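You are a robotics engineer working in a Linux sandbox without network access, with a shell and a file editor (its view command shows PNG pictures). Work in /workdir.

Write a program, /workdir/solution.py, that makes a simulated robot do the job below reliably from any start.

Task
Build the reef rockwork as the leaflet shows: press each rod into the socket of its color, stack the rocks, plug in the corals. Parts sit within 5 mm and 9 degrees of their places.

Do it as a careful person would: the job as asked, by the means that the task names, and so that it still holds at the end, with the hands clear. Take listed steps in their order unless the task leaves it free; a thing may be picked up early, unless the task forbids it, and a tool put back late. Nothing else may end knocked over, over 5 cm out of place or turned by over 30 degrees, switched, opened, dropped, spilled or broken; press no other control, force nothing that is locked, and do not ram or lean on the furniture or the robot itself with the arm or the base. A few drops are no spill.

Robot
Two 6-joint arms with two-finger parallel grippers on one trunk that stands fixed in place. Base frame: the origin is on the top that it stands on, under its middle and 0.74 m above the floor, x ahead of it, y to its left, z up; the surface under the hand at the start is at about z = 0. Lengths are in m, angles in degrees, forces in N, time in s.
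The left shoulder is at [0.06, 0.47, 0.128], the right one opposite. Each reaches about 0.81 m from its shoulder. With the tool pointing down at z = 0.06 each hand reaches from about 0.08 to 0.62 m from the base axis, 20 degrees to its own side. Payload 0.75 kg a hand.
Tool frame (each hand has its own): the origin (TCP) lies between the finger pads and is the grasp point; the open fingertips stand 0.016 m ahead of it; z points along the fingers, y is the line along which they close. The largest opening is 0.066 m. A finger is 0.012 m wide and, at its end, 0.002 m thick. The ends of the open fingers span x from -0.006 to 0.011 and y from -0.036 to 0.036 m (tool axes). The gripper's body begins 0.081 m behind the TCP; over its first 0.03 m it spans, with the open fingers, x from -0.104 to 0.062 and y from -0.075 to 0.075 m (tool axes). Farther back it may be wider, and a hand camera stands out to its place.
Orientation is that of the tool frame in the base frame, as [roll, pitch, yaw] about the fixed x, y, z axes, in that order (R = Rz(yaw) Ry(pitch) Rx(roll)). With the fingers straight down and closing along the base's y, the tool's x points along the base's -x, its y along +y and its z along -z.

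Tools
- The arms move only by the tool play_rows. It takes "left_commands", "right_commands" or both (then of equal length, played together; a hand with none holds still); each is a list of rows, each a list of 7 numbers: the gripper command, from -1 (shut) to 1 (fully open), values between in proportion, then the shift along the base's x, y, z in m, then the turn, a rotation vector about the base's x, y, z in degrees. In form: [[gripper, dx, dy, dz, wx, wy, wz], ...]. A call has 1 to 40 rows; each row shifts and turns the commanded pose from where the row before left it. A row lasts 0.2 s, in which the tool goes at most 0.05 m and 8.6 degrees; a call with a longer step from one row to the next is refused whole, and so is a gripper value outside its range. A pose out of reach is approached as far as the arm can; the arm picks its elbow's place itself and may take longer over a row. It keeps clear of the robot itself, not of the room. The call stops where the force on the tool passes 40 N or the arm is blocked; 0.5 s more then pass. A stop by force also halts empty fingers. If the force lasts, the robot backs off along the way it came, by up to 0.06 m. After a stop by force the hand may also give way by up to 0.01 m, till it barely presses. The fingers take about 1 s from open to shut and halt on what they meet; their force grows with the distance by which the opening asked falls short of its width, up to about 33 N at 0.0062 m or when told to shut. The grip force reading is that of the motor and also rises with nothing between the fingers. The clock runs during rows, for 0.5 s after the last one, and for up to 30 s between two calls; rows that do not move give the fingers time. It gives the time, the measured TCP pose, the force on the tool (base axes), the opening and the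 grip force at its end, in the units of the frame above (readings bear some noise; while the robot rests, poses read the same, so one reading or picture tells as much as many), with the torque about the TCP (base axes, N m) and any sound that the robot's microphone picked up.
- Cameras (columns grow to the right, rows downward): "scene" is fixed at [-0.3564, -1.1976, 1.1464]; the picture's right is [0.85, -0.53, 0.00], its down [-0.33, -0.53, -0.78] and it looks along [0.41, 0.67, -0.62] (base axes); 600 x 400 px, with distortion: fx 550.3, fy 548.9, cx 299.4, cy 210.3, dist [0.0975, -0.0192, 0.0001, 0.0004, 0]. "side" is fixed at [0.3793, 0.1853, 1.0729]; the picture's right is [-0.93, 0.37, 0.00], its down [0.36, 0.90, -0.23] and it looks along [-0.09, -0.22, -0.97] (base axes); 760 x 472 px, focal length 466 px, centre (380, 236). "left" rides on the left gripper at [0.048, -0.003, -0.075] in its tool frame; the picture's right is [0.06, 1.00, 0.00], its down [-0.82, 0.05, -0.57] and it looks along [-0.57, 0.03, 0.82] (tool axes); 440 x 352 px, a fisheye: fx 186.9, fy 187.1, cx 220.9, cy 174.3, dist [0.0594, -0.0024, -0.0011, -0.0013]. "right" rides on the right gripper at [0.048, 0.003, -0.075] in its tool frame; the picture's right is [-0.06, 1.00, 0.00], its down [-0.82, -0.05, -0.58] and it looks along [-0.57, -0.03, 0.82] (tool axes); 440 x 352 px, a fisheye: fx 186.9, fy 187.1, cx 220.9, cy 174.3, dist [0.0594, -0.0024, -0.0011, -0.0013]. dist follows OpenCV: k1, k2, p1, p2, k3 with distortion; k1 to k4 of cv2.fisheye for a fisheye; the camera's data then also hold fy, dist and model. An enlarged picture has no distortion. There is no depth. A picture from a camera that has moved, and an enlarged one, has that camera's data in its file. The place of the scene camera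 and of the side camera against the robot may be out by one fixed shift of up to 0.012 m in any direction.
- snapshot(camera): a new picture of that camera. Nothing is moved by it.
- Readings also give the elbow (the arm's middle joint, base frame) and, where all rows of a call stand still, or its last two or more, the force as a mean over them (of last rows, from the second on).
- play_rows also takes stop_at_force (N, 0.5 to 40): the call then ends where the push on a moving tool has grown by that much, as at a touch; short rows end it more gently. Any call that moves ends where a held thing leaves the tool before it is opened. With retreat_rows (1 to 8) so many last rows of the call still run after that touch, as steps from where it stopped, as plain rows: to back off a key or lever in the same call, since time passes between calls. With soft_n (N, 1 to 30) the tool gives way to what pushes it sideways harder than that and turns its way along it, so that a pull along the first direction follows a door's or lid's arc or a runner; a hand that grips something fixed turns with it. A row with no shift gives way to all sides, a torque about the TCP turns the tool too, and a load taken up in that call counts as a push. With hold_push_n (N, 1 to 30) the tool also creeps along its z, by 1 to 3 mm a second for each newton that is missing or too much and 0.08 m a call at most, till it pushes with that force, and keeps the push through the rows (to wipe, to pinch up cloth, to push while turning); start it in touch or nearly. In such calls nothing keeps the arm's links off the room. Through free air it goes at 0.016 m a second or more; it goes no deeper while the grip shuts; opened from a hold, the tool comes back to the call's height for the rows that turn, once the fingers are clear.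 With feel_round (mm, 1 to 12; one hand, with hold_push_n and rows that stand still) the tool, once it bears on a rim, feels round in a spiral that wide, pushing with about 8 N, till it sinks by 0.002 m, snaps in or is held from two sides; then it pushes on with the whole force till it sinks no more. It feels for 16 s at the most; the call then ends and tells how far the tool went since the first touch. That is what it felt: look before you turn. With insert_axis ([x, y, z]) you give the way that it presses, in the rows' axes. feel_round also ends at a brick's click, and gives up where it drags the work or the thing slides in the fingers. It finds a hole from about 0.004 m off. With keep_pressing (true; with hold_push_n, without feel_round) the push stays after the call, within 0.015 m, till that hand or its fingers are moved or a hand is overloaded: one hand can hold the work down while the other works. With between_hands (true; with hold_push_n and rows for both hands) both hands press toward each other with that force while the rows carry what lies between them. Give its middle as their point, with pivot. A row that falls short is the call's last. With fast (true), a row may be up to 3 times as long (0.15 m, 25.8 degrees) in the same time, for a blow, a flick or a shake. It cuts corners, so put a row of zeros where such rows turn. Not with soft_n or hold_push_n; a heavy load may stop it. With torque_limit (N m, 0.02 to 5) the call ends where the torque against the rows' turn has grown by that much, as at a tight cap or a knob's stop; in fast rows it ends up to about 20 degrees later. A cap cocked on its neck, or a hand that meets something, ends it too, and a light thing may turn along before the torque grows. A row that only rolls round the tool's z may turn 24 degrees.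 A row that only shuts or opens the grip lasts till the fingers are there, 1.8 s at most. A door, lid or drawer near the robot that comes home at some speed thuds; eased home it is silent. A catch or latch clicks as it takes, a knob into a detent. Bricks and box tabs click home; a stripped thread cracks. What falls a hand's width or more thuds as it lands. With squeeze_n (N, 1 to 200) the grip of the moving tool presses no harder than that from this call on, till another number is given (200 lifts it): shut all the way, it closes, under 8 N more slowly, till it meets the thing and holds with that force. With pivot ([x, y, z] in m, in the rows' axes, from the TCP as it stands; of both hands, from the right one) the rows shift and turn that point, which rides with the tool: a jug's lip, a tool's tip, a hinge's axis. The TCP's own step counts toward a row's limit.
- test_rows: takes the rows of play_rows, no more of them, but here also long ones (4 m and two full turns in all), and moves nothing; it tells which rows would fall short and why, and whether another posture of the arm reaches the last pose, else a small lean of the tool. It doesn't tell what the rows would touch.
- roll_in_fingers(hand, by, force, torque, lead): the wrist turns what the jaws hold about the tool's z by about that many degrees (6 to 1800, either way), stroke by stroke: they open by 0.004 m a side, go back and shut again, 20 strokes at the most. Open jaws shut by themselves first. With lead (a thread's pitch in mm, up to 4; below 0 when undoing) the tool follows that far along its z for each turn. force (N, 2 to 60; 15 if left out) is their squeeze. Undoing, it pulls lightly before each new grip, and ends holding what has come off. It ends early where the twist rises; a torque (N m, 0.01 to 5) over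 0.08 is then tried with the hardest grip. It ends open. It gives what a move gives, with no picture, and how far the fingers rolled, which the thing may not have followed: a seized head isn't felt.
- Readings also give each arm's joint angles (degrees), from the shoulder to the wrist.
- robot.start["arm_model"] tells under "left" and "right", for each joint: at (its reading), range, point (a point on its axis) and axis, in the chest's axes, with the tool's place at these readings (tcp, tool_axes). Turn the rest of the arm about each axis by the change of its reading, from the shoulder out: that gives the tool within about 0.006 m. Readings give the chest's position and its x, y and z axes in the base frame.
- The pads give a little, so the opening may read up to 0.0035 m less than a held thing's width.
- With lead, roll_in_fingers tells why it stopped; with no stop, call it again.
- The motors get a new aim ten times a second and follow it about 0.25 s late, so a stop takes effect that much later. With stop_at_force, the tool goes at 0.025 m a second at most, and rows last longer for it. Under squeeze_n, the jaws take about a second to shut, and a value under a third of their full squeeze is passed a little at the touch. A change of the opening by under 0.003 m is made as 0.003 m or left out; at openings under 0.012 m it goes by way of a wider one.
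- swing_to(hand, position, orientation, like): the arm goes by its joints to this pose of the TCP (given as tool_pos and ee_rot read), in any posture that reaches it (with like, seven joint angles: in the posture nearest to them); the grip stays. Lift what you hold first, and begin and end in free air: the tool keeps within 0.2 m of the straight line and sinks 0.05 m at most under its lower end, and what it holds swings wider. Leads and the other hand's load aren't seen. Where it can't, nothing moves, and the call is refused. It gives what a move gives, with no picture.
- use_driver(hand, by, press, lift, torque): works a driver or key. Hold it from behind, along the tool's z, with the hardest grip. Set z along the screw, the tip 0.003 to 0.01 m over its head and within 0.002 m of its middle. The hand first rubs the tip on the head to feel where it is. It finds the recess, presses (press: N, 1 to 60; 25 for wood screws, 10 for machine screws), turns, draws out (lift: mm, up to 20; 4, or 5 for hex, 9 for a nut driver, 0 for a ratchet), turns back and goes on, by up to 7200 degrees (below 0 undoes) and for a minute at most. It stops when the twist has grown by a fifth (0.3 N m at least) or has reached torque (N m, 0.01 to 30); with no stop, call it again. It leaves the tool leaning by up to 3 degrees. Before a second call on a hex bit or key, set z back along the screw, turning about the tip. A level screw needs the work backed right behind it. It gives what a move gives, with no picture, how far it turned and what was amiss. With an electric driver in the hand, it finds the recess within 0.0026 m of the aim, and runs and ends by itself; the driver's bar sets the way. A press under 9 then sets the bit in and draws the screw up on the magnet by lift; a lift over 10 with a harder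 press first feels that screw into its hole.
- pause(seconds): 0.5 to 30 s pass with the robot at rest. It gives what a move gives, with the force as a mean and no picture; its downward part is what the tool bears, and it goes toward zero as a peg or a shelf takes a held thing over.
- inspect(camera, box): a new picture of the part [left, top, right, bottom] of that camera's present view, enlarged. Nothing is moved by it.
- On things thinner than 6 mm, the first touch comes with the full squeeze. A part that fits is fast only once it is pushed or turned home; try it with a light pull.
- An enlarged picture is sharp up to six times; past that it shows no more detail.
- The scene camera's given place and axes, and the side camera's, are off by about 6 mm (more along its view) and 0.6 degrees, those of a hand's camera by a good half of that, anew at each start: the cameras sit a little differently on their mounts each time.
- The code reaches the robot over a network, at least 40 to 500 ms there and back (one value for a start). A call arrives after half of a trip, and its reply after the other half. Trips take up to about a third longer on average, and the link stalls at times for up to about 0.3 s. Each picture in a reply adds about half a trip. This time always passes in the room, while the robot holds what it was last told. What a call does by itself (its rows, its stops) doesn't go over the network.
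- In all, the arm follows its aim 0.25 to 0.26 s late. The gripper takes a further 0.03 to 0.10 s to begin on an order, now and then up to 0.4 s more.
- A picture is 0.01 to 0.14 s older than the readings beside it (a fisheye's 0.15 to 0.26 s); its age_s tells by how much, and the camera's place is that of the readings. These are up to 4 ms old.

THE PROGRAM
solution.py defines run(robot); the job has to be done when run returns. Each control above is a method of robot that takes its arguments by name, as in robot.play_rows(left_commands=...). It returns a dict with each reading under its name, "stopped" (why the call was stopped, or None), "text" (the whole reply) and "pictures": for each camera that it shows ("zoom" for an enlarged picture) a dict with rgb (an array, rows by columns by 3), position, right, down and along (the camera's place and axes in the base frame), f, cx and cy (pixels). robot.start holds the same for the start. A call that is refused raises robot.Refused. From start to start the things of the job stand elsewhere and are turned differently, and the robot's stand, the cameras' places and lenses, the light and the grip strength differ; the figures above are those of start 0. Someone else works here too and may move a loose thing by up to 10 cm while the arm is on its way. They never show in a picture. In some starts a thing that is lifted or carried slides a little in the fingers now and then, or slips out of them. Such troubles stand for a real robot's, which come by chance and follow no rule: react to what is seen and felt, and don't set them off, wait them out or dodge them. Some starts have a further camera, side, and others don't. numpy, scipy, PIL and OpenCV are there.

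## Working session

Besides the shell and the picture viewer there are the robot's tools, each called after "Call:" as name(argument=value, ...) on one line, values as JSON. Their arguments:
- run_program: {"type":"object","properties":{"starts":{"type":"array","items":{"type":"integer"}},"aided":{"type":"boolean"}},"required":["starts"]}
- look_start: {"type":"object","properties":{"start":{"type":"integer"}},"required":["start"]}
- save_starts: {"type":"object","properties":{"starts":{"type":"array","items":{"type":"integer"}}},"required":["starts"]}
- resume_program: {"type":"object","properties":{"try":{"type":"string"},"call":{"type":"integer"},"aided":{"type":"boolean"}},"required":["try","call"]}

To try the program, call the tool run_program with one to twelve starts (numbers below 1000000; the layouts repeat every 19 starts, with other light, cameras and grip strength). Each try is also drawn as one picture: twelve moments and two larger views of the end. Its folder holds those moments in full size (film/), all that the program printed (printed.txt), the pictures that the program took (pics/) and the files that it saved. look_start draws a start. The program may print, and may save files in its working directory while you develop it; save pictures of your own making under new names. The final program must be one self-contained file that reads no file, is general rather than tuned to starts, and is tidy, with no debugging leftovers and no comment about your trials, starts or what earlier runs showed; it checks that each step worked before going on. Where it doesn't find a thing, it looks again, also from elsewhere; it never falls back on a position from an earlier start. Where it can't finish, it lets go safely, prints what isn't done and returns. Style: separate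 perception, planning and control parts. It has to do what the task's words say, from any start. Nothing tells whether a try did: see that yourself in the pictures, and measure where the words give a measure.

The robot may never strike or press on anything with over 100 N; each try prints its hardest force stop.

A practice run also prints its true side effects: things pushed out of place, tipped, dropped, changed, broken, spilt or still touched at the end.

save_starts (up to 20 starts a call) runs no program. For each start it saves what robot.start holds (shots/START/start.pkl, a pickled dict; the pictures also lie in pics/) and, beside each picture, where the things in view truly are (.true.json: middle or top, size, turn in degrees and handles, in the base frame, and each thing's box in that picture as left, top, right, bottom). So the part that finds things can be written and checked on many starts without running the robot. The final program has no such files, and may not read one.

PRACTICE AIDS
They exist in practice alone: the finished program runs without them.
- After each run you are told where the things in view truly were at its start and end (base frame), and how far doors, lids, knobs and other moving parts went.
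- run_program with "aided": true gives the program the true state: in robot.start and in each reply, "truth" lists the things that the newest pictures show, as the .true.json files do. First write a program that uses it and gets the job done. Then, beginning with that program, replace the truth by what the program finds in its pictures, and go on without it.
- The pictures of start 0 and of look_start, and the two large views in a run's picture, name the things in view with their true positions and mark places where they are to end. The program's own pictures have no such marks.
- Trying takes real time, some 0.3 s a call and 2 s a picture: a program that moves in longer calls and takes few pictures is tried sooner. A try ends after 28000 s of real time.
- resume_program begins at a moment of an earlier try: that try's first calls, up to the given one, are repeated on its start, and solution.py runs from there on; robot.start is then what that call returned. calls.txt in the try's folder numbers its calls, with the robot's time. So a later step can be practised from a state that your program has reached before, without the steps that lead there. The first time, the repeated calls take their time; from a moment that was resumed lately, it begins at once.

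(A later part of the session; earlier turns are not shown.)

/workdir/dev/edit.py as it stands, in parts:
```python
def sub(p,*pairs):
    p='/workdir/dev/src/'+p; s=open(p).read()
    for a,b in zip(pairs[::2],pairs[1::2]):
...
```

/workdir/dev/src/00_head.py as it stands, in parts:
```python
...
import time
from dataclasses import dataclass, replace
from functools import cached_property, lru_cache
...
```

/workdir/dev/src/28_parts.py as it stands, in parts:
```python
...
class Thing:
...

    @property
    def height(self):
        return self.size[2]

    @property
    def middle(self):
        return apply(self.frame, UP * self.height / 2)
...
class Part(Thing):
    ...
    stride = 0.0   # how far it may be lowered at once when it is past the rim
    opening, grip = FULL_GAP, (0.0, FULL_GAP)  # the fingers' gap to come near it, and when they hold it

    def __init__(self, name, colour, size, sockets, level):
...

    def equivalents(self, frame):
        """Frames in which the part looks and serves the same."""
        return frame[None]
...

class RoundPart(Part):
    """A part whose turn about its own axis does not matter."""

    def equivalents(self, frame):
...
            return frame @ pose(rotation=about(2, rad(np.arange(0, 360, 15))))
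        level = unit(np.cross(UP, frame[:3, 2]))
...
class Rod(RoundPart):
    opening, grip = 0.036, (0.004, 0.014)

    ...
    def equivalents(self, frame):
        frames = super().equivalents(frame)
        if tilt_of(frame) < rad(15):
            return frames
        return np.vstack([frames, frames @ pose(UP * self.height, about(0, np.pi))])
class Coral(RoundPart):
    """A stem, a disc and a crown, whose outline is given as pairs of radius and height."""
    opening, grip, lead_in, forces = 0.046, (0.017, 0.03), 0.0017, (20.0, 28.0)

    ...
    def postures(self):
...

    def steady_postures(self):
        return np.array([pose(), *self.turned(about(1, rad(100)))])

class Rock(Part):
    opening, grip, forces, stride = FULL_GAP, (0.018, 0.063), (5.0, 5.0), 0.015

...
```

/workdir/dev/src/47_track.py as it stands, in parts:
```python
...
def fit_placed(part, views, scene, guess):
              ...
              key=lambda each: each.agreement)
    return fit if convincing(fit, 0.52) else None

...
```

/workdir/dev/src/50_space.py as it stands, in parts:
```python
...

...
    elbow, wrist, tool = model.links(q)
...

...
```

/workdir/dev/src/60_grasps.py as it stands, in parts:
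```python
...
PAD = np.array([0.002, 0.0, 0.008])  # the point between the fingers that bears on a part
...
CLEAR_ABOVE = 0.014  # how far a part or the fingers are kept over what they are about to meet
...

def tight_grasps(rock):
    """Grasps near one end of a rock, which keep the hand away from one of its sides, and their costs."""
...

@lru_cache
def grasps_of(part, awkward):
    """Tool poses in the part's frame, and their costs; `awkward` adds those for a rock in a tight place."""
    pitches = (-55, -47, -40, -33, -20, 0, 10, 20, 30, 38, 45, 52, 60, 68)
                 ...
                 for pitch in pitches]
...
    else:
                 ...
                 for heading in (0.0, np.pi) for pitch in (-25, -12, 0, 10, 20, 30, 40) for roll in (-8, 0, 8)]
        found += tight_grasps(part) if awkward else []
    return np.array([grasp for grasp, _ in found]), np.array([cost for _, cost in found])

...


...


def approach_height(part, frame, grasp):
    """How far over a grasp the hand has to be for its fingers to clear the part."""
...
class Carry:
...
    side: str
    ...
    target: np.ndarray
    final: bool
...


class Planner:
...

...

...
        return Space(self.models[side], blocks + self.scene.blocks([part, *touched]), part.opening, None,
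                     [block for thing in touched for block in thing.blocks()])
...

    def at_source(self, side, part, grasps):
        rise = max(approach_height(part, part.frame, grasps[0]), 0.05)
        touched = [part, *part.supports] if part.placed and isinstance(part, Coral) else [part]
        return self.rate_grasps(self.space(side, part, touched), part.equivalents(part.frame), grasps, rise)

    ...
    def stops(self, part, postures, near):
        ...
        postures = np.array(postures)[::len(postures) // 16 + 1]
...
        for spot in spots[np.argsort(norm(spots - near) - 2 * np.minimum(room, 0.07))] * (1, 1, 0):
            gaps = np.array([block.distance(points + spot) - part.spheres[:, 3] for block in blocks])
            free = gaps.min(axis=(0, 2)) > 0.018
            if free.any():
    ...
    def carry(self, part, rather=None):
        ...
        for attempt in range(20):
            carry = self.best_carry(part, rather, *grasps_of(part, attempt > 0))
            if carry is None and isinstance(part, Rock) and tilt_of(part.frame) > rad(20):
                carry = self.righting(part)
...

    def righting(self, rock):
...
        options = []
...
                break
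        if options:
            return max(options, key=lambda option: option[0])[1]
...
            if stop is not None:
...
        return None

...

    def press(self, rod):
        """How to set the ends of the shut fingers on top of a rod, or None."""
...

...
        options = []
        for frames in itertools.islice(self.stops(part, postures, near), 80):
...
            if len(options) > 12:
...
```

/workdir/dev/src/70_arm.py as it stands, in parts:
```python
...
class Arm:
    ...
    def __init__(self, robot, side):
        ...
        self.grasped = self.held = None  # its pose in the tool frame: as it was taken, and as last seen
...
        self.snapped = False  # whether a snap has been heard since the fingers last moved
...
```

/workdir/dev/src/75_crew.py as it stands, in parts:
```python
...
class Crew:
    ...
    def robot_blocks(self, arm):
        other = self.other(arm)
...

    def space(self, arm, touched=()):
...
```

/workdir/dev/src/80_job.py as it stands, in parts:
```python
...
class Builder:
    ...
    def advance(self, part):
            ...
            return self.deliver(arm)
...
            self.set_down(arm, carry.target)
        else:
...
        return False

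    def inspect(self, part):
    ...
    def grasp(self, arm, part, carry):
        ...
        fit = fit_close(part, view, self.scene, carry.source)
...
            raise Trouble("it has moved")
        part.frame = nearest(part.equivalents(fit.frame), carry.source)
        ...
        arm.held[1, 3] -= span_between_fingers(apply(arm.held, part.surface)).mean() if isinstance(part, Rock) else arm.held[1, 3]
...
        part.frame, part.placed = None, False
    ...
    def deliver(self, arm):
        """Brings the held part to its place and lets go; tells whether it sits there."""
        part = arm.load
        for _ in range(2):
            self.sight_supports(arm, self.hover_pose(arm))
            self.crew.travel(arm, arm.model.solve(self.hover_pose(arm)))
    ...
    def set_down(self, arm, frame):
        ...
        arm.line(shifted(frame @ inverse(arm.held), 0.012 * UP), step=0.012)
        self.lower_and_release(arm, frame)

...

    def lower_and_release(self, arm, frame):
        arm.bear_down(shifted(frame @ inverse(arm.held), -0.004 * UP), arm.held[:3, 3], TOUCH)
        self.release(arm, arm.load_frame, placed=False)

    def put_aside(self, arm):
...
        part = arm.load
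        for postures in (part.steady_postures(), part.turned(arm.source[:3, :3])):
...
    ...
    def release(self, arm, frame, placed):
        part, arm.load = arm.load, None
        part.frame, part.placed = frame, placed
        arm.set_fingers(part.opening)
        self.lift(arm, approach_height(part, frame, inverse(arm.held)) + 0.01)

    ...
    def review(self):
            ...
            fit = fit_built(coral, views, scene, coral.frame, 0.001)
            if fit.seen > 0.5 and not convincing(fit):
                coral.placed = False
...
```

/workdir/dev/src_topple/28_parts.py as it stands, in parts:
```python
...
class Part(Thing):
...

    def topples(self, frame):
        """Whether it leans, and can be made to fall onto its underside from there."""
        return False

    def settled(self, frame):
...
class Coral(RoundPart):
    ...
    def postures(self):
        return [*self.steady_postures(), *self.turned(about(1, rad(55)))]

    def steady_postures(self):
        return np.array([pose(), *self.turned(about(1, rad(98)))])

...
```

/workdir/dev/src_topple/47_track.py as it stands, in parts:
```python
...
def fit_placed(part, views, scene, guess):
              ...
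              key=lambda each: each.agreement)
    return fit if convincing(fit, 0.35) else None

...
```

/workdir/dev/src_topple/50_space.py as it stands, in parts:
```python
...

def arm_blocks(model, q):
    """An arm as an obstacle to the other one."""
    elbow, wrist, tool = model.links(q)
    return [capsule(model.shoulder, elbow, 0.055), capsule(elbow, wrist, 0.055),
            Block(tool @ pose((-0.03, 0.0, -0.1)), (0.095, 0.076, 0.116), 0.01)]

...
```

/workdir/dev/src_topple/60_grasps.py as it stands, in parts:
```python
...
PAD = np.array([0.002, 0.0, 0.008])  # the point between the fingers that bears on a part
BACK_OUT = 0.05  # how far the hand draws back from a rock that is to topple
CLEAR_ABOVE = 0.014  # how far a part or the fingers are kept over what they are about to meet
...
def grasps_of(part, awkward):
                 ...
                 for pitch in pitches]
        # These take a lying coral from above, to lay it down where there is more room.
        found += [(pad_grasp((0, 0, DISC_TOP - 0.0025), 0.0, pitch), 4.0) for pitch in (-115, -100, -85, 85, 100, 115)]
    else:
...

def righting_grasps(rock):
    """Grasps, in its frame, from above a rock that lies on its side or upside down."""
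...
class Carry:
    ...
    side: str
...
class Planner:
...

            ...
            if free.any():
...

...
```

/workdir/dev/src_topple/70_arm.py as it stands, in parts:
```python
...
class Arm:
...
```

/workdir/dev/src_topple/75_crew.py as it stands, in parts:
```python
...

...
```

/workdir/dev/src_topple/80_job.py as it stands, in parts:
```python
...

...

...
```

```bash
cd /workdir && cat dev/edit.py && cp -r dev/src dev/src_topple && cat dev/src/55_looks.py | head -30 && cat > /tmp/e.py <<'E'
import sys; sys.path.insert(0,'/workdir/dev')
from edit import sub
import re
# ---- parts
s=open('/workdir/dev/src/28_parts.py').read()
a=s.index('\n    def topples(self, frame):\n        """Whether it leans'); b=s.index('\n\nclass RoundPart')
s=s[:a]+s[b:]
s=s.replace('''
    def topples(self, frame):
        return rad(15) < tilt_of(frame) < rad(115)
''','')
s=s.replace('''        if tilt_of(frame) < rad(15):
            return frame @ pose(rotation=about(2, rad(np.arange(0, 360, 15))))''','''        if np.sin(tilt_of(frame)) < 0.26:
            return frame @ pose(rotation=about(2, rad(np.arange(0, 360, 15))))''')
s=s.replace('''        return [*self.steady_postures(), *self.turned(about(1, rad(55)))]''','''        return [*self.steady_postures(), *self.turned(about(1, rad(55))), self.turned(about(1, np.pi))[0]]''')
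s=s.replace('self.turned(about(1, rad(98)))','self.turned(about(1, rad(100)))')
open('/workdir/dev/src/28_parts.py','w').write(s)
# ---- grasps
s=open('/workdir/dev/src/60_grasps.py').read()
s=s.replace('''BACK_OUT = 0.05  # how far the hand draws back from a rock that is to topple''','''BACK_OUT = 0.05  # how far a hand draws back from a rock that it has handed over''')
s=s.replace('''        # These take a lying coral from above, to lay it down where there is more room.
        found += [(pad_grasp((0, 0, DISC_TOP - 0.0025), 0.0, pitch), 4.0) for pitch in (-115, -100, -85, 85, 100, 115)]''',
'''        # These take a coral that lies or stands on its crown, to lay it down where there is room to take it anew.
        found += [(pad_grasp((0, 0, DISC_TOP - 0.003), 0.0, way * pitch), 4.0) for way in (-1, 1) for pitch in (85, 100, 115, 128, 140, 150)]''')
a=s.index('def righting_grasps'); b=s.index('def approach_height')
s=s[:a]+'''def shared_grasps(rock, rotations):
    """Grasps in a rock's frame that leave room on it for the other hand's fingers."""
    offset = max(0.011, 0.13 * rock.size[0])
    return np.array([pose((end * offset, 0.0, 0.52 * rock.height) - rotation @ PAD, rotation) for end in (-1, 1) for rotation in rotations])


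def fallen_grasps(rock):
    """Grasps from above a rock that lies on its side or upside down."""
    across = heading_of(rock.frame[:3, 1 + np.argmin(np.abs(rock.frame[2, 1:3]))])
    hands = [hand_rotation(across + side * np.pi / 2, rad(pitch)) for side in (-1, 1) for pitch in range(-45, 60, 10)]
    return shared_grasps(rock, rock.frame[:3, :3].T @ hands)


'''+s[b:]
s=s.replace('''    """One arm takes a part from one frame to another, which is its seat or a stop on the table."""''','''    """One arm takes a part from one frame to another: its seat, a stop on the table, or a place in the air."""''')
s=s.replace('''    final: bool

''','''    final: bool
    relay: object = None  # the carry with which the other arm takes it out of the air

''')
s=s.replace('''    def space(self, side, part, touched=()):
        idle = next(model for model in self.models.values() if model.side != side)
        blocks = trunk_blocks(self.models.values()) + arm_blocks(idle, polar_posture(idle, *REST))
        return''','''    def other(self, side):
        return next(model for model in self.models.values() if model.side != side)

    def space(self, side, part, touched=(), other_arm=None):
        other_arm = other_arm or arm_blocks(self.other(side), polar_posture(self.other(side), *REST))
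        blocks = trunk_blocks(self.models.values()) + other_arm
        return''')
s=s.replace('''        points = apply(np.array([(frame, part.settled(frame)) for frame in postures]), part.spheres[:, :3])''','''        points = apply(postures, part.spheres[:, :3])''')
s=s.replace('gaps.min(axis=(0, 2, 3))','gaps.min(axis=(0, 2))')
a=s.index('    def righting(self, rock)'); b=s.index('    def press(self, rod)')
s=s[:a]+'''    def righting(self, rock):
        """A carry that takes a fallen rock and holds it out to the other arm the right way up, or None."""
        grasps = fallen_grasps(rock)
        takes = [(merit, side, grasp) for side in self.models
                 for grasp, merit in zip(grasps, self.rate_grasps(self.space(side, rock, [rock]), rock.frame[None], grasps, 0.06)[1])]
        takes = sorted((take for take in takes if np.isfinite(take[0])), key=lambda take: -take[0])
        options = []
        for merit, side, grasp in takes:
            options += [(merit + worth, Carry(side, grasp, rock.frame, relay.source, False, relay))
                        for worth, relay in self.relays(side, rock, grasp)]
            if len(options) > 20:
                break
        if options:
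            return max(options, key=lambda option: option[0])[1]
        for _, side, grasp in takes[:3]:  # it is first taken, as it lies, to where there is more room
            stop = self.nearest_stop(side, rock, grasp, self.models[side].shoulder * (5, 0.5, 0), rock.turned(rock.frame[:3, :3]))
            if stop is not None:
                return Carry(side, grasp, rock.frame, stop, False)
        return None

    def relays(self, side, rock, giving):
        """Ways, with their merits, for the other arm to take a rock out of this one's hand."""
        giver, taker = self.models[side], self.other(side)
        pitches = np.tile([-25, -10, 5, 20, 35], 2)
        grasps = shared_grasps(rock, hand_rotation(np.repeat([0.0, np.pi], 5), rad(pitches)))
        places = np.array(list(itertools.product(np.arange(0.2, 0.45, 0.06), np.arange(-0.24, 0.25, 0.08), (0.16, 0.22))))
        for lean in rad(np.arange(-75, 76, 15)):
            frames = pose(places[:, None], about(2, rad(np.arange(0, 360, 20))) @ about(1, lean)).reshape(-1, 4, 4)
            postures = giver.solve(frames @ giving)
            slack = np.minimum(giver.slack(postures), giver.slack(giver.solve(frames @ giving @ pose(-BACK_OUT * UP))))
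            frames, postures, slack = frames[slack > rad(5)], postures[slack > rad(5)], slack[slack > rad(5)]
            if len(frames):
                slack = np.minimum(slack, taker.slack(taker.solve(shifted(frames[:, None] @ grasps, 0.03 * UP))).max(axis=1))
                slack[self.space(side, rock).clearance(postures) < 0.03] = -1.0
                for index in np.argsort(-slack)[:min(np.sum(slack > 0), 3)]:
                    space = self.space(taker.side, rock, (), arm_blocks(giver, postures[index], rock.size[1]))
                    merits = self.rate_grasps(space, frames[index, None], grasps, 0.06)[1] - np.abs(np.tile(pitches, 2) - 5) / 40
                    if np.isfinite(merits.max()):
                        relay = Carry(taker.side, grasps[np.argmax(merits)], frames[index], frames[index], False)
                        yield merits.max() + min(slack[index] / rad(20), 1.0) - abs(lean), relay

'''+s[b:]
s=s.replace('''    def nearest_stop(self, side, part, grasps, near, postures):
        """A frame on the table for a part in one of the postures, with room for the hand in all these grasps."""''','''    def nearest_stop(self, side, part, grasp, near, postures):
        """A frame on the table for a part in one of the postures, with room for the hand that holds it."""''')
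s=s.replace('''            options += [(merits.min(), targets[0]) for targets, merits in zip(*self.at_stop(side, part, frames, grasps))
                        if np.isfinite(merits.min())]''','''            options += [(merits[0], targets[0]) for targets, merits in zip(*self.at_stop(side, part, frames, grasp[None]))
                        if np.isfinite(merits[0])]''')
open('/workdir/dev/src/60_grasps.py','w').write(s)
sub('50_space.py','''def arm_blocks(model, q):
    """An arm as an obstacle to the other one."""
    elbow, wrist, tool = model.links(q)
    return [capsule(model.shoulder, elbow, 0.055), capsule(elbow, wrist, 0.055),
            Block(tool @ pose((-0.03, 0.0, -0.1)), (0.095, 0.076, 0.116), 0.01)]''','''def arm_blocks(model, q, gap=None):
    """An arm as an obstacle to the other one; given the fingers' gap, its hand is described closely."""
    elbow, wrist, tool = model.links(q)
    hand = [Block(tool @ pose((-0.03, 0.0, -0.1)), (0.095, 0.076, 0.116), 0.01)]
    if gap is not None:
        spheres = np.vstack([finger_spheres(gap) + (0, 0, 0, 0.003), PALM_SPHERES + (0, 0, 0, 0.008)])
        hand = [Block(tool @ pose(sphere[:3]), (0.0, 0.0, 0.0), sphere[3]) for sphere in spheres]
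    return [capsule(model.shoulder, elbow, 0.055), capsule(elbow, wrist, 0.055), *hand]''')
sub('75_crew.py','''        return trunk_blocks(self.models) + arm_blocks(self.other(arm).model, self.other(arm).joints)
''','''        other = self.other(arm)
        return trunk_blocks(self.models) + arm_blocks(other.model, other.joints, None if other.load is None else other.gap)
''','''        return Space(arm.model, self.robot_blocks(arm) + self.unknown + self.scene.blocks(touched),''','''        other = self.other(arm)
        offered = [] if other.load is None else other.load.blocks(other.load_frame)
        return Space(arm.model, self.robot_blocks(arm) + offered + self.unknown + self.scene.blocks(touched),''')
sub('80_job.py','''        self.set_down(arm, carry.target)
        return False
''','''        if carry.relay is None:
            self.set_down(arm, carry.target)
        else:
            self.hand_over(arm, carry)
        return False
''','''        self.lower_and_release(arm, frame)

    def lower''','''        self.lower_and_release(arm, frame)

    def hand_over(self, giver, carry):
        """Holds the part out for the other arm, which takes it and puts it on the table."""
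        part, taker = giver.load, self.crew.other(giver)
        self.crew.travel(giver, giver.model.solve(carry.target @ inverse(giver.held)))
        self.measure_load(giver)
        self.grasp(taker, part, replace(carry.relay, source=giver.load_frame))
        giver.load = None
        giver.set_fingers(FULL_GAP)
        self.lift(giver, BACK_OUT, -giver.aimed[:3, 2])
        self.lift(taker, 0.06)
        self.measure_load(taker)
        self.crew.rest(taker)
        self.crew.rest(giver)
        self.put_aside(taker)

    def lower''','''        frame = arm.load_frame
        if arm.load.topples(frame):
            arm.line(rolled(arm.load, frame, inverse(arm.held)), step=0.004, free=False)
        self.release(arm, frame, placed=False)''','''        self.release(arm, arm.load_frame, placed=False)''',
'''        for postures in (arm.load.steady_postures(), arm.load.postures()):
            stop = self.planner.nearest_stop(arm.side, arm.load, inverse(arm.held)[None], arm.tool[:3, 3], postures)''',
'''        part = arm.load
        for postures in (part.steady_postures(), part.postures(), part.turned(self.lain)):
            stop = self.planner.nearest_stop(arm.side, part, inverse(arm.held), arm.tool[:3, 3], postures)''',
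'''        part.frame, part.placed = part.settled(frame), placed
        arm.set_fingers(part.opening)
        if part.topples(frame):
            self.lift(arm, BACK_OUT, -arm.aimed[:3, 2])
''','''        part.frame, part.placed = frame, placed
        arm.set_fingers(part.opening)
''','''        if not convincing(fit):
            raise Trouble("it has moved")''','''        if not convincing(fit, 0.6):
            raise Trouble("it has moved")''')
sub('80_job.py','''(part.steady_postures(), part.postures(), part.turned(self.lain))''','''(part.steady_postures(), part.turned(arm.source[:3, :3]))''',
'''        arm.load, arm.target = part, carry.target''','''        arm.load, arm.source, arm.target = part, carry.source, carry.target''',
'''        """Puts the held part on the table nearby or, failing that, on whatever is under it."""''','''        """Puts the held part on the table nearby, if need be as it lay before, or else on whatever is under it."""''',
'''not convincing(fit, 0.35)''','''not convincing(fit)''')
sub('70_arm.py','''        self.target = None  # the frame to which it is being carried''','''        self.source = self.target = None  # the frames between which it is being carried''')
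sub('47_track.py','convincing(fit, 0.35)','convincing(fit, 0.52)')
sub('00_head.py','import dataclass','import dataclass, replace')
E
python3 /tmp/e.py && python3 dev/build.py && cat > /tmp/tp.py <<'E'
import sys; sys.path.insert(0,'/workdir/dev')
from tplan import *
def ang(T):
    R=T[:3,:3]; roll=np.degrees(np.arcsin(R[2,1])); pitch=np.degrees(np.arctan2(-R[2,0],-R[2,2])); return 'p%.0f r%.0f'%(pitch,roll)
def desc(P,p,c):
    if c is None: return 'NONE'
    o='%s %s %s -> %s tilt %.0f %s'%(c.side,np.round((apply(c.grasp,PAD)-UP*p.height/2)*1e3),ang(c.source@c.grasp),ang(c.target@c.grasp),np.degrees(tilt_of(c.target)),np.round(c.target[:3,3],2))
    if c.relay:
        r=c.relay; qa=P.models[c.side].solve(c.target@c.grasp); qb=P.models[r.side].solve(r.source@r.grasp)
        o+=' | qA %s B %s rel %s clear %.0f'%(np.degrees(qa).round().astype(int),ang(r.source@r.grasp),ang(r.grasp),1e3*P.space(r.side,p,(),arm_blocks(P.models[c.side],qa,p.size[1])).clearance(qb)[0])
    return o
if __name__=='__main__':
 for n in map(int,sys.argv[1:]):
  for name in ('white rock','beige','purple','long','pink','grey','teal','orange p','green b'):
    for roll in (180,90):
        s,sc=layout(n); models=[ArmModel(s,k) for k in ('left','right')]
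        P=Planner(sc,models,lambda *a:True)
        for p in sc.parts:
            if p.name.startswith(name): break
            p.frame=sc.goal(p); p.placed=True
        p.frame=shifted(p.turned(about(2,heading_of(p.frame[:3,0]))@about(0,rad(roll)))[0],p.middle*(1,1,0))
        t=time.time(); c=P.carry(p)
        print(n,name,roll,'%.0fs'%(time.time()-t),desc(P,p,c),flush=True)
E
timeout 550 python3 /tmp/tp.py 5
```

```text
def sub(p,*pairs):
    p='/workdir/dev/src/'+p; s=open(p).read()
    for a,b in zip(pairs[::2],pairs[1::2]):
        assert s.count(a)==1,(p,a,s.count(a)); s=s.replace(a,b)
    open(p,'w').write(s)
# =============================================================================
# Planning: where to look from
# =============================================================================

def polar_posture(model, heading, radius, height, pitch):
    """A posture given from the arm's base axis; headings and pitches in degrees, outward positive."""
    heading = rad(heading) * model.outward
    position = (*(model.shoulder[:2] + radius * np.array([np.cos(heading), np.sin(heading)])), height)
    return model.solve(pose(position, hand_rotation(heading, rad(pitch))))


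REST = (10, 0.26, 0.3, -12)
SURVEY = (REST, (-5, 0.42, 0.3, 15), (-35, 0.26, 0.3, -12), (-80, 0.27, 0.3, -12),
          (-85, 0.42, 0.3, 10), (-55, 0.44, 0.3, 12))


def aimed_tools(model, target, rotations, distances, pixel=(220, 95)):
    """Tool poses that show a point at this pixel of the hand camera, from these distances."""
    mount = model.mount()
    ahead = mount[:3, 3] + distances[:, None] * (model.lens.rays(pixel) @ mount[:3, :3].T)
    return pose(target - np.einsum("...ij,...j->...i", rotations, ahead), rotations)


def calibration_postures(space, plate, count, generator):
    """Postures that show all three rings and together tell most about the arm's errors."""
    model, sockets, tries = space.model, apply(plate, SOCKETS), 1500
    rotations = hand_rotation(heading_of(plate[:3, 3] - model.shoulder) + generator.uniform(-2.2, 2.2, tries),
                              generator.uniform(-0.4, 0.9, tries), generator.uniform(-0.35, 0.35, tries))
    q, clear = space.admits(aimed_tools(model, sockets.mean(axis=0), rotations,
                                        generator.uniform(0.19, 0.36, tries)), room=0.025)Traceback (most recent call last):
  File "/tmp/tp.py", line 22, in <module>
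    t=time.time(); c=P.carry(p)
                     ~~~~~~~^^^
  File "/workdir/dev/sol.py", line 1773, in carry
    carry = self.righting(part)
  File "/workdir/dev/sol.py", line 1827, in righting
    for worth, relay in self.relays(side, rock, grasp)]
                        ~~~~~~~~~~~^^^^^^^^^^^^^^^^^^^
  File "/workdir/dev/sol.py", line 1850, in relays
    slack = np.minimum(slack, taker.slack(taker.solve(shifted(frames[:, None] @ grasps, 0.03 * UP))).max(axis=1))
                                          ~~~~~~~~~~~^^^^^^^^^^^^^^^^^^^^^^^^^^^^^^^^^^^^^^^^^^^^^^
  File "/workdir/dev/sol.py", line 371, in solve
    return self.given.solve(inverse(self.base()) @ tool)
           ~~~~~~~~~~~~~~~~^^^^^^^^^^^^^^^^^^^^^^^^^^^^^
  File "/workdir/dev/sol.py", line 235, in solve
    rest = np.swapaxes(about(2, waist) @ about(1, upper + elbow), -1, -2) @ tool[..., :3, :3]
                       ~~~~~^^^^^^^^^^
  File "/workdir/dev/sol.py", line 108, in about
    return turn(np.multiply.outer(angle, np.eye(3)[axis]))
  File "/workdir/dev/sol.py", line 99, in turn
    return Rotation.from_rotvec(vector).as_matrix()
           ~~~~~~~~~~~~~~~~~~~~^^^^^^^^
  File "scipy/spatial/transform/_rotation.pyx", line 1280, in scipy.spatial.transform._rotation.Rotation.from_rotvec
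ValueError: Expected `rot_vec` to have shape (3,) or (N, 3), got (89, 20, 3)
```

```bash
cd /workdir && cat > /tmp/e.py <<'E'
import sys; sys.path.insert(0,'/workdir/dev')
from edit import sub
sub('20_geometry.py','''    return turn(np.multiply.outer(angle, np.eye(3)[axis]))''','''    first, second = (axis + 1) % 3, (axis + 2) % 3
    result = np.zeros(np.shape(angle) + (3, 3))
    result[..., axis, axis] = 1.0
    result[..., first, first] = result[..., second, second] = np.cos(angle)
    result[..., second, first], result[..., first, second] = np.sin(angle), -np.sin(angle)
    return result''')
E
grep -q "first, second = (axis" dev/src/20_geometry.py || python3 /tmp/e.py; python3 dev/build.py && timeout 550 python3 /tmp/tp.py 5
```

```text
5 white rock 180 6s right [-12.   0.   1.] p5 r-0 -> p-100 r0 tilt 75 [0.26 0.   0.22] | qA [46 49 71 97 98 60] B p-70 r-0 rel p5 r0 clear 4
5 white rock 90 19s left [-12.   0.   1.] p25 r0 -> p115 r-75 tilt 15 [ 0.2  -0.08  0.22] | qA [-54  51  59 -95  94  34] B p20 r-0 rel p35 r0 clear 16
5 beige 180 7s right [-11.   0.   1.] p-35 r0 -> p115 r0 tilt 30 [0.26 0.   0.16] | qA [  45   58   72  107  109 -126] B p35 r0 rel p5 r0 clear 3
5 beige 90 7s right [-11.   0.   1.] p-25 r0 -> p31 r90 tilt 0 [ 0.2  -0.08  0.16] | qA [ 101   25  113  -93   87 -132] B p20 r0 rel p20 r0 clear 11
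5 purple 180 4s right [11.  0.  1.] p5 r0 -> p-100 r-0 tilt 75 [0.26 0.   0.22] | qA [47 49 71 97 98 60] B p-70 r0 rel p5 r0 clear 3
5 purple 90 25s right [11.  0.  1.] p-25 r0 -> p-115 r-75 tilt 15 [0.2  0.08 0.22] | qA [ 54  50  60  95  94 146] B p20 r0 rel p35 r0 clear 20
5 long 180 2s left [-22.   0.   1.] p-5 r0 -> p100 r-0 tilt 75 [0.26 0.   0.22] | qA [-46  50  72 -96  99 121] B p-70 r-0 rel p5 r0 clear 20
5 long 90 9s left [22.  0.  1.] p-15 r0 -> p-12 r-90 tilt 0 [0.2  0.08 0.16] | qA [-101   29  107   85   94  133] B p20 r0 rel p20 r0 clear 18
5 pink 180 3s right [11.  0.  1.] p25 r0 -> p-95 r0 tilt 60 [ 0.2  -0.16  0.22] | qA [ 30  12 123  94  93  46] B p-55 r-0 rel p5 r0 clear 7
5 pink 90 38s right [11.  0.  1.] p25 r0 -> p115 r75 tilt 15 [0.2  0.08 0.22] | qA [ 54  52  58  95  94 -34] B p20 r0 rel p35 r0 clear 14
5 grey 180 2s left [-11.   0.   1.] p5 r-0 -> p-100 r0 tilt 75 [0.26 0.   0.22] | qA [-46  49  71 -97  99 -60] B p-70 r-0 rel p5 r0 clear 4
5 grey 90 25s left [11.  0.  1.] p-15 r0 -> p-105 r-75 tilt 15 [ 0.32 -0.08  0.22] | qA [-84  51  59  97  82 145] B p20 r0 rel p35 r0 clear 14
5 teal 180 1s right [ 0.  0. -7.] p-30 r-0 -> p50 r0 tilt 100 [ 0.27 -0.42  0.02]
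5 teal 90 1s right [ 0.  0. -7.] p-25 r0 -> p-15 r0 tilt 100 [ 0.27 -0.42  0.02]
5 orange p 180 1s right [0. 0. 2.] p-30 r-0 -> p50 r0 tilt 100 [ 0.28 -0.43  0.02]
5 orange p 90 1s NONE
5 green b 180 1s right [ 0.  0. -1.] p52 r-0 -> p-28 r0 tilt 100 [ 0.27 -0.43  0.02]
5 green b 90 1s right [0. 0. 6.] p-30 r0 -> p60 r0 tilt 0 [ 0.21 -0.13  0.09]
```

```bash
cd /workdir && cat > /tmp/t2.py <<'E'
import sys; sys.path.insert(0,'/tmp')
from tp import *
s,sc=layout(5); models=[ArmModel(s,k) for k in ('left','right')]
P=Planner(sc,models,lambda *a:True)
for p in sc.parts:
    if p.name.startswith('orange p'): break
    p.frame=sc.goal(p); p.placed=True
p.frame=shifted(p.turned(about(2,heading_of(p.frame[:3,0]))@about(0,rad(90)))[0],p.middle*(1,1,0))
print(p.frame.round(3))
g,c=grasps_of(p,False)
for side in P.models:
    print(side,P.at_source(side,p,g)[1].round(1))
sp=P.space('right',p,[p])
for f in p.equivalents(p.frame):
    q=sp.model.solve(f@g[14:]); print(np.c_[np.degrees(q),np.degrees(sp.model.slack(q)),sp.clearance(q)*1e3].round())
E
python3 /tmp/t2.py
```

```text
[[-0.72  0.   -0.69  0.41]
 [-0.69 -0.    0.72 -0.22]
 [ 0.    1.    0.    0.01]
 [ 0.    0.    0.    1.  ]]
left [-inf -inf -inf -inf -inf -inf -inf -inf -inf -inf -inf -inf -inf -inf -inf -inf -inf -inf -inf -inf -inf -inf -inf -inf -inf -inf]
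right [-inf -inf -inf -inf -inf -inf -inf -inf -inf -inf -inf -inf -inf -inf -inf -inf -inf -inf -inf -inf -inf -inf -inf -inf -inf -inf]
[[  40.  100.   55. -169.  154.  -76.  -54. -241.]
 [  33.  100.   53.  158.  153.  -99.  -43. -238.]
 [  26.   98.   53.  130.  148. -117.  -26. -222.]
 [  22.   94.   54.  111.  142. -127.  -20. -197.]
 [  18.   90.   55.   98.  136. -133.  -14. -166.]
 [  16.   86.   57.   88.  130. -136.   -9. -136.]
 [  41.   35.   87.   -6.   58.  -90.   42.   -3.]
 [  33.   36.   85.   11.   61. -106.   41.   -4.]
 [  27.   40.   83.   26.   68. -119.   37.  -10.]
 [  22.   45.   80.   36.   75. -127.   33.  -18.]
 [  19.   50.   76.   44.   83. -133.   27.  -26.]
 [  16.   55.   74.   50.   90. -136.   23.  -36.]]
[[  40.   35.   87.   -6.   58.   89.   42.   -5.]
 [  33.   36.   85.   11.   61.   73.   41.  -15.]
 [  26.   40.   82.   26.   68.   60.   37.  -19.]
 [  22.   45.   79.   36.   75.   52.   32.  -20.]
 [  18.   50.   76.   44.   83.   47.   27.  -32.]
 [  16.   55.   73.   50.   90.   44.   22.  -58.]
 [  41.  100.   55. -169.  154.  104.  -54. -241.]
 [  33.  100.   53.  158.  153.   81.  -43. -239.]
 [  27.   98.   53.  130.  148.   63.  -26. -223.]
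 [  22.   95.   54.  111.  142.   53.  -20. -199.]
 [  19.   90.   55.   98.  136.   47.  -14. -187.]
 [  16.   86.   57.   88.  130.   44.   -9. -179.]]
```

```bash
cd /workdir && cat > /tmp/e.py <<'E'
import sys; sys.path.insert(0,'/workdir/dev')
from edit import sub
sub('28_parts.py','''    opening, grip = FULL_GAP, (0.0, FULL_GAP)  # the fingers' gap to come near it, and when they hold it
''','''    openings = (FULL_GAP, FULL_GAP)  # the fingers' gap to come near it: as a rule, and where it is cramped
    grip = (0.0, FULL_GAP)  # the range of their gap when they hold it
    cramped = False
''','''    def equivalents(self, frame):
        """Frames in which''','''    @property
    def opening(self):
        return self.openings[self.cramped]

    def equivalents(self, frame):
        """Frames in which''',
'opening, grip = 0.036, (0.004, 0.014)','openings, grip = (0.036, 0.02), (0.004, 0.014)',
'opening, grip, lead_in, forces = 0.046,','openings, grip, lead_in, forces = (0.046, 0.034),',
'opening, grip, forces, stride = FULL_GAP, (0.018','grip, forces, stride = (0.018')
sub('60_grasps.py','''            carry = self.best_carry(part, rather, *grasps_of(part, attempt > 0))''','''            part.cramped = attempt > 0
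            carry = self.best_carry(part, rather, *grasps_of(part, part.cramped))''',
'def grasps_of(part, awkward)','def grasps_of(part, cramped)','`awkward` adds','`cramped` adds','if awkward else','if cramped else',
'''            if carry is None and isinstance(part, Rock) and tilt_of(part.frame) > rad(20):''','''            if carry is None and part.cramped and isinstance(part, Rock) and tilt_of(part.frame) > rad(20):''',
'range(-45, 60, 10)','range(-45, 61, 15)',
'''        options = []
        for merit, side, grasp in takes:
            options += [(merit + worth, Carry(side, grasp, rock.frame, relay.source, False, relay))
                        for worth, relay in self.relays(side, rock, grasp)]
            if len(options) > 20:
                break
        if options:
            return max(options, key=lambda option: option[0])[1]
''','''        for lean in rad([0, 15, 30, 45, 60, 75]):
            options = [(merit + worth, Carry(side, grasp, rock.frame, relay.source, False, relay))
                       for merit, side, grasp in takes[:24] for way in {-lean, lean}
                       for worth, relay in self.relays(side, rock, grasp, way)]
            if options:
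                return max(options, key=lambda option: option[0])[1]
''')
s=open('/workdir/dev/src/60_grasps.py').read()
a=s.index('    def relays(self'); b=s.index('    def press(self, rod)')
s=s[:a]+'''    def relays(self, side, rock, giving, lean):
        """Ways, with their merits, for the other arm to take a rock that this one holds out at a lean."""
        giver, taker = self.models[side], self.other(side)
        pitches = np.tile([-25, -10, 5, 20, 35], 2)
        grasps = shared_grasps(rock, hand_rotation(np.repeat([0.0, np.pi], 5), rad(pitches)))
        places = np.array(list(itertools.product(np.arange(0.2, 0.45, 0.06), np.arange(-0.24, 0.25, 0.08), (0.16, 0.22))))
        frames = pose(places[:, None], about(2, rad(np.arange(0, 360, 20))) @ about(1, lean)).reshape(-1, 4, 4)
        slack = np.min([giver.slack(giver.solve(frames @ giving @ pose(-back * UP))) for back in (0.0, BACK_OUT)], axis=0)
        frames, slack = frames[slack > rad(5)], slack[slack > rad(5)]
        postures = giver.solve(frames @ giving)
        slack = np.minimum(slack, taker.slack(taker.solve(shifted(frames[:, None] @ grasps, 0.03 * UP))).max(axis=1))
        slack[self.space(side, rock).clearance(postures) < 0.03] = -1.0
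        for index in np.argsort(-slack)[:min(np.sum(slack > rad(5)), 3)]:
            space = self.space(taker.side, rock, (), arm_blocks(giver, postures[index], rock.size[1]))
            merits = self.rate_grasps(space, frames[index, None], grasps, 0.06)[1] - np.abs(np.tile(pitches, 2) - 5) / 40
            if np.isfinite(merits.max()):
                yield (merits.max() + min(slack[index] / rad(20), 1.0),
                       Carry(taker.side, grasps[np.argmax(merits)], frames[index], frames[index], False))

'''+s[b:]
open('/workdir/dev/src/60_grasps.py','w').write(s)
E
python3 /tmp/e.py; python3 dev/build.py && (timeout 550 python3 /tmp/tp.py 5 > /tmp/o5.txt 2>&1 & cat > /tmp/t3.py <<'E'
import sys; sys.path.insert(0,'/tmp')
from tp import *
import watch
for folder in ('030_start1007',):
    for n,name,s in pickle.load(open(f'/workdir/runs/{folder}/log.pkl','rb'))['states']:
        b=pickle.loads(s); P=b.planner; P.accepts=lambda *a:True; p=[x for x in b.scene.parts if x.name==name][0]
        if p.frame is None or n>500: continue
        t=time.time(); c=P.carry(p); print(n,name,p.middle.round(3),'tilt %.0f'%np.degrees(tilt_of(p.frame)),'%.0fs'%(time.time()-t),desc(P,p,c),flush=True)
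E
timeout 500 python3 /tmp/t3.py; wait; cat /tmp/o5.txt)
```

```text
427 pink rock [0.2 0.2 0. ] tilt 176 3s left [11.  0.  1.] p30 r0 -> p-104 r-2 tilt 45 [0.3 0.1 0.2] | qA [ -31   38   88 -100   99  -52] B p50 r0 rel p5 r0 clear 6
444 pink rock [0.2 0.2 0. ] tilt 176 3s left [11.  0.  1.] p30 r0 -> p-102 r-2 tilt 45 [0.3 0.1 0.2] | qA [-31  37  89 -99  98 -53] B p50 r0 rel p5 r0 clear 6
497 pink rock [0.2 0.2 0. ] tilt 178 1s NONE
5 white rock 180 2s right [12.  0.  1.] p45 r-0 -> p-105 r0 tilt 30 [0.26 0.   0.22] | qA [ 44  48  70 101 102  63] B p35 r0 rel p5 r0 clear 4
5 white rock 90 5s right [12.  0.  1.] p45 r-0 -> p100 r90 tilt 0 [0.2  0.08 0.22] | qA [ 53  51  55  90  92 -16] B p20 r0 rel p20 r0 clear 19
5 beige 180 1s right [-11.   0.   1.] p60 r-0 -> p-105 r-0 tilt 15 [0.26 0.   0.22] | qA [ 43  48  70 100 103  63] B p20 r0 rel p5 r0 clear 4
5 beige 90 6s right [-11.   0.   1.] p-30 r0 -> p23 r90 tilt 0 [0.26 0.16 0.22] | qA [ 55  57  43  95  65 -11] B p20 r0 rel p20 r0 clear 15
5 purple 180 2s right [-11.   0.   1.] p45 r0 -> p-105 r-0 tilt 30 [0.26 0.   0.22] | qA [ 44  48  70 101 102  64] B p35 r0 rel p5 r0 clear 4
5 purple 90 6s right [11.  0.  1.] p-30 r0 -> p-38 r-90 tilt 0 [0.2  0.   0.16] | qA [ 48  40  86  89  92 144] B p20 r0 rel p20 r0 clear 15
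5 long 180 3s left [-22.   0.   1.] p45 r0 -> p-105 r-0 tilt 30 [0.32 0.08 0.22] | qA [ -30   37   91 -102  100  -53] B p35 r0 rel p5 r0 clear 24
5 long 90 7s left [22.  0.  1.] p-15 r0 -> p-12 r-90 tilt 0 [0.2  0.08 0.16] | qA [-101   29  107   85   94  133] B p20 r0 rel p20 r0 clear 18
5 pink 180 3s right [11.  0.  1.] p30 r0 -> p-105 r0 tilt 45 [ 0.2  -0.16  0.22] | qA [ 30  17 125 100 101  39] B p50 r0 rel p5 r0 clear 6
5 pink 90 2s left [-11.  12.  -1.] p-14 r55 -> p60 r-11 tilt 0 [0.21 0.07 0.09]
5 grey 180 2s left [11.  0.  1.] p45 r-0 -> p-105 r0 tilt 30 [0.26 0.   0.22] | qA [ -44   48   71 -100  102  -63] B p35 r0 rel p5 r0 clear 6
5 grey 90 9s left [11.  0.  1.] p-30 r0 -> p-1 r-90 tilt 0 [ 0.26 -0.16  0.22] | qA [-55  57  44 -95  66  12] B p20 r0 rel p20 r0 clear 15
5 teal 180 1s right [ 0.  0. -7.] p-30 r-0 -> p50 r0 tilt 100 [ 0.27 -0.42  0.02]
5 teal 90 1s right [ 0.  0. -7.] p-25 r0 -> p-15 r0 tilt 100 [ 0.27 -0.42  0.02]
5 orange p 180 1s right [0. 0. 2.] p-30 r-0 -> p50 r0 tilt 100 [ 0.28 -0.43  0.02]
5 orange p 90 1s NONE
5 green b 180 1s right [ 0.  0. -1.] p52 r-0 -> p-28 r0 tilt 100 [ 0.27 -0.43  0.02]
5 green b 90 1s right [0. 0. 6.] p-30 r0 -> p60 r0 tilt 0 [ 0.21 -0.13  0.09]
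```

```bash
cd /workdir && cat > /tmp/t3.py <<'E'
import sys; sys.path.insert(0,'/tmp')
from tp import *
import watch
np.set_printoptions(precision=3)
b=watch.state('030_start1007',497); P=b.planner; sc=b.scene; p=sc.parts[7]
print(p.frame, np.degrees(heading_of(p.frame[:3,0])))
for t in sc.known([p]):
    d=min(bl.distance(p.middle) for bl in t.blocks())
    if d<.12: print(t.name,t.frame[:3,3],round(np.degrees(heading_of(t.frame[:3,0]))),round(d,3))
g=fallen_grasps(p); sp=P.space('left',p,[p]); q=sp.model.solve(p.frame@g)
print(np.c_[np.degrees(sp.model.slack(q)),sp.clearance(q)*1e3,sp.own_clearance(q)*1e3].round().T)
print(P.shunned,P.refused)
E
python3 /tmp/t3.py; sed -i 's/^g,c=grasps_of(p,False)/p.cramped=True; g,c=grasps_of(p,False)/' /tmp/t2.py; python3 /tmp/t2.py | sed -n 5,20p
```

```text
[[ 0.322  0.946 -0.032  0.205]
 [ 0.947 -0.322  0.007  0.151]
 [-0.003 -0.033 -0.999  0.032]
 [ 0.     0.     0.     1.   ]] 71.23969904578892
plate [ 0.245 -0.014  0.   ] 70 0.035
holder [ 0.271  0.336 -0.   ] 85 0.107
green rod [0.281 0.085 0.006] 70 0.097
beige rock [0.25  0.001 0.018] 73 0.117
purple rock [0.281 0.085 0.018] 71 0.071
[[ 25.  38.  46.  39.  26.  21.  27.  18.  27.  20.  26.  30.  20.  15.  13.  11.  27.  41.  49.  38.  26.  22.  29.  19.  29.  22.  26.  32.  21.  15.  13.  12.]
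 [-17.  -4.  -4.  -4.  -4.  -4.  -4.  -7. -17.  -4.  -4.  -4.  -4.  -4. -14. -21. -17.  -9.  -4.  -4.  -3.  -3.  -3. -12. -18.  -3.  -3.  -4.  -4.  -4. -17. -16.]
 [184. 198. 187. 169. 146. 126. 105.  91.  93.  96. 105. 122. 140. 133. 114.  94. 181. 181. 169. 151. 128. 109.  95.  85.  86.  88.  95. 110. 126. 133. 118. 100.]]
{'left': [], 'right': []} {'left': [], 'right': []}
left [-inf -inf -inf -inf -inf -inf -inf -inf -inf -inf -inf -inf -inf -inf -inf -inf -inf -inf -inf -inf -inf -inf -inf -inf -inf -inf]
right [-inf -inf -inf -inf -inf -inf -inf -inf -inf -inf -inf -inf -inf -inf -inf -inf -inf -inf -inf -inf -inf -inf -inf -inf -inf -inf]
[[  40.  100.   55. -169.  154.  -76.  -54. -241.]
 [  33.  100.   53.  158.  153.  -99.  -43. -238.]
 [  26.   98.   53.  130.  148. -117.  -26. -222.]
 [  22.   94.   54.  111.  142. -127.  -20. -197.]
 [  18.   90.   55.   98.  136. -133.  -14. -166.]
 [  16.   86.   57.   88.  130. -136.   -9. -136.]
 [  41.   35.   87.   -6.   58.  -90.   42.    1.]
 [  33.   36.   85.   11.   61. -106.   41.    0.]
 [  27.   40.   83.   26.   68. -119.   37.  -10.]
 [  22.   45.   80.   36.   75. -127.   33.  -18.]
 [  19.   50.   76.   44.   83. -133.   27.  -26.]
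 [  16.   55.   74.   50.   90. -136.   23.  -36.]]
[[  40.   35.   87.   -6.   58.   89.   42.   -5.]
 [  33.   36.   85.   11.   61.   73.   41.  -15.]
```

```bash
cd /workdir && cat > /tmp/e.py <<'E'
import sys; sys.path.insert(0,'/workdir/dev')
from edit import sub
s=open('/workdir/dev/src/60_grasps.py').read()
a=s.index('def tight_grasps(rock)'); b=s.index('@lru_cache')
s=s[:a]+'''def sidestepped(rock, grasp, sides, up=UP):
    """Grasps like this one in which the finger on a side comes down close to the rock, if it holds; and their costs."""
    descent = np.vstack([rock.cloud - height * up for height in np.arange(0.0, 0.04, 0.005)])
    span = span_between_fingers(apply(inverse(grasp), descent), 0.002)
    spare, slope = (FULL_GAP - np.ptp(span)) / 2 - 0.003, taper(rock, grasp)
    return [(grasp @ pose((0.0, span.mean() - side * np.clip(spare, 0.0, 0.008), 0.0)), 10 * slope + abs(side))
            for side in sides if spare > -0.0005 and slope < 0.35]


def beside_plate(rock, grasp, up=UP):
    """Grasps like this one, and their costs, also for a rock that lies close to the plate's edge."""
    ends = apply(grasp, [(-0.003, 0.0, 0.016), (0.009, 0.0, 0.016)]) @ up
    lack = max(PLATE_SIZE[2] + 0.003 + (rock.cloud @ up).min() - ends.min(), 0.0)
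    return [(variant, cost + 200 * rise) for rise in {0.0, lack}
            for variant, cost in sidestepped(rock, shifted(grasp, rise * up), (-1, 0, 1), up)]


def tight_grasps(rock):
    """Grasps near one end of a rock, which keep the hand away from one of its sides, and their costs."""
    found = []
    for end, side, way, share, twist, pitch, roll in itertools.product(
            (-1, 1), (-1, 1), (-1, 1), (0.08, 0.18, 0.28), (0, 15), (15, 30, 45, 58), (0, 7, 14, 21)):
        grasp = pad_grasp((end * share * rock.size[0], 0.0, 0.55 * rock.height),
                          np.pi * (end == way) - end * side * rad(twist), way * pitch, -end * way * side * roll)
        found += [(variant, cost + 5 * share + pitch / 60 + twist / 20 + roll / 14)
                  for variant, cost in sidestepped(rock, grasp, [side * np.sign(grasp[1, 1])])]
    return found


'''+s[b:]
open('/workdir/dev/src/60_grasps.py','w').write(s)
sub('60_grasps.py','''        found += tight_grasps(part) if cramped else []
''','''        if cramped:
            found += [(variant, cost + more) for grasp, cost in found for variant, more in beside_plate(part, grasp)]
            found += tight_grasps(part)
''','''    """Grasps from above a rock that lies on its side or upside down."""''','''    """Grasps from above a rock that lies on its side or upside down, and their costs."""''',
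'''    return shared_grasps(rock, rock.frame[:3, :3].T @ hands)
''','''    found = [variant for grasp in shared_grasps(rock, rock.frame[:3, :3].T @ hands)
             for variant in beside_plate(rock, grasp, rock.frame[2, :3])]
    return np.array([grasp for grasp, _ in found]).reshape(-1, 4, 4), np.array([cost for _, cost in found])
''','''        grasps = fallen_grasps(rock)
        takes = [(merit, side, grasp) for side in self.models
                 for grasp, merit in zip(grasps, self.rate_grasps(self.space(side, rock, [rock]), rock.frame[None], grasps, 0.06)[1])]
''','''        grasps, costs = fallen_grasps(rock)
        takes = [(merit, side, grasp) for side in self.models if len(grasps)
                 for grasp, merit in zip(grasps, self.at_source(side, rock, grasps, rock.frame[None])[1] - costs)]
''','''    def at_source(self, side, part, grasps):
''','''    def at_source(self, side, part, grasps, frames=None):
        frames = part.equivalents(part.frame) if frames is None else frames
''','''part, touched), part.equivalents(part.frame), grasps, rise)''','''part, touched), frames, grasps, rise)''',
'''            carry = self.best_carry(part, rather, *grasps_of(part, part.cramped))
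            if carry is None and part.cramped and isinstance(part, Rock) and tilt_of(part.frame) > rad(20):
                carry = self.righting(part)
''','''            fallen = isinstance(part, Rock) and tilt_of(part.frame) > rad(50)
            carry = self.righting(part) if fallen else self.best_carry(part, rather, *grasps_of(part, part.cramped))
''','takes[:24]','takes[:40]')
E
python3 /tmp/e.py; python3 dev/build.py && (timeout 550 python3 /tmp/tp.py 5 > /tmp/o5.txt 2>&1 & cat > /tmp/t3.py <<'E'
import sys; sys.path.insert(0,'/tmp')
from tp import *
import watch
np.set_printoptions(precision=2)
for folder in ('030_start1007',):
    for n,name,s in pickle.load(open(f'/workdir/runs/{folder}/log.pkl','rb'))['states']:
        b=pickle.loads(s); P=b.planner; P.accepts=lambda *a:True; p=[x for x in b.scene.parts if x.name==name][0]
        if p.frame is None or n>500: continue
        t=time.time(); c=P.carry(p); print(n,name,p.middle.round(3),'tilt %.0f'%np.degrees(tilt_of(p.frame)),'%.0fs'%(time.time()-t),desc(P,p,c),flush=True)
E
timeout 500 python3 /tmp/t3.py; (cd dev; python3 tplan.py 2 3 14); wait; head -12 /tmp/o5.txt)
```

```text
427 pink rock [0.18 0.23 0.02] tilt 176 2s left [-11.   1.   1.] p30 r-0 -> p-106 r3 tilt 45 [0.26 0.16 0.22] | qA [ -25   24  116 -100  103  -45] B p50 r0 rel p5 r0 clear 6
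444 pink rock [0.18 0.23 0.02] tilt 176 3s left [-11.   1.   1.] p30 r-0 -> p-108 r2 tilt 45 [0.2  0.16 0.22] | qA [ -31   18  127 -103  102  -39] B p50 r0 rel p5 r0 clear 6
497 pink rock [0.2  0.15 0.02] tilt 178 1s left [11. -6.  1.] p45 r-0 -> p-105 r-2 tilt 30 [0.32 0.08 0.22] | qA [ -31   39   88 -102  100  -52] B p35 r0 rel p5 r0 clear 3
2 10 ora:L20 yel:L20 gre:L38 whi:R20 bei{-22}:R40r[0.33,-0.32]:R0 pur:R0 lon:L10 pin:L0 gre:R20 tea:R20 ora{6}:R-115[0.37,-0.44]:R68 gre:R30
3 9 ora:L20 yel:L20 gre:L10 whi:R20 bei:R0 pur{-22}:R0r[0.21,-0.07]:L10 lon:L0 pin:L20 gre:L10 tea:R20 ora:R10 gre:R20
14 9 ora:L20 yel:L20 gre:L38 whi:L20 bei:R0 pur{-16}:R0 lon:L0 pin:L0 gre:R10 tea{3}:R20 ora:R20 gre:R20
5 white rock 180 2s right [12. -1.  1.] p45 r-0 -> p-105 r0 tilt 30 [0.26 0.   0.22] | qA [ 44  48  71 101 102  63] B p35 r0 rel p5 r0 clear 4
5 white rock 90 8s right [12.  0.  0.] p45 r-0 -> p100 r90 tilt 0 [0.2  0.08 0.22] | qA [ 53  51  55  90  92 -16] B p20 r0 rel p20 r0 clear 19
5 beige 180 2s right [-11.  -0.   1.] p45 r-0 -> p-105 r-0 tilt 30 [0.26 0.   0.22] | qA [ 44  48  70 101 102  63] B p35 r0 rel p5 r0 clear 3
5 beige 90 8s right [-11.   0.   0.] p-30 r0 -> p23 r90 tilt 0 [0.26 0.16 0.22] | qA [ 55  57  44  95  66 -11] B p20 r0 rel p20 r0 clear 15
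5 purple 180 9s right [-11.   1.   1.] p15 r0 -> p-105 r0 tilt 60 [ 0.2  -0.16  0.22] | qA [ 35  21 125 103  99  35] B p-55 r-0 rel p5 r0 clear 2
5 purple 90 8s right [11.  0.  0.] p-30 r0 -> p-38 r-90 tilt 0 [0.2  0.   0.16] | qA [ 48  40  86  89  92 144] B p20 r0 rel p20 r0 clear 15
5 long 180 2s left [22. -1.  1.] p45 r-0 -> p-105 r0 tilt 30 [0.32 0.08 0.22] | qA [ -30   37   91 -102  100  -53] B p35 r0 rel p5 r0 clear 24
5 long 90 9s left [22.  0.  0.] p-15 r0 -> p-12 r-90 tilt 0 [0.2  0.08 0.16] | qA [-101   30  107   85   94  133] B p20 r0 rel p20 r0 clear 18
5 pink 180 3s right [11.  0.  1.] p30 r0 -> p-105 r0 tilt 45 [ 0.2  -0.16  0.22] | qA [ 30  17 124 100 101  39] B p50 r0 rel p5 r0 clear 6
5 pink 90 7s right [11.  0.  0.] p30 r0 -> p108 r90 tilt 0 [0.2  0.   0.22] | qA [ 48  36  82  89  92 -28] B p20 r0 rel p20 r0 clear 9
5 grey 180 2s left [11.  1.  1.] p45 r-0 -> p-105 r0 tilt 30 [0.26 0.   0.22] | qA [ -44   48   71 -100  102  -63] B p35 r0 rel p5 r0 clear 5
5 grey 90 7s left [11.  0.  0.] p-30 r0 -> p-1 r-90 tilt 0 [ 0.26 -0.16  0.22] | qA [-55  57  44 -95  66  12] B p20 r0 rel p20 r0 clear 15
```

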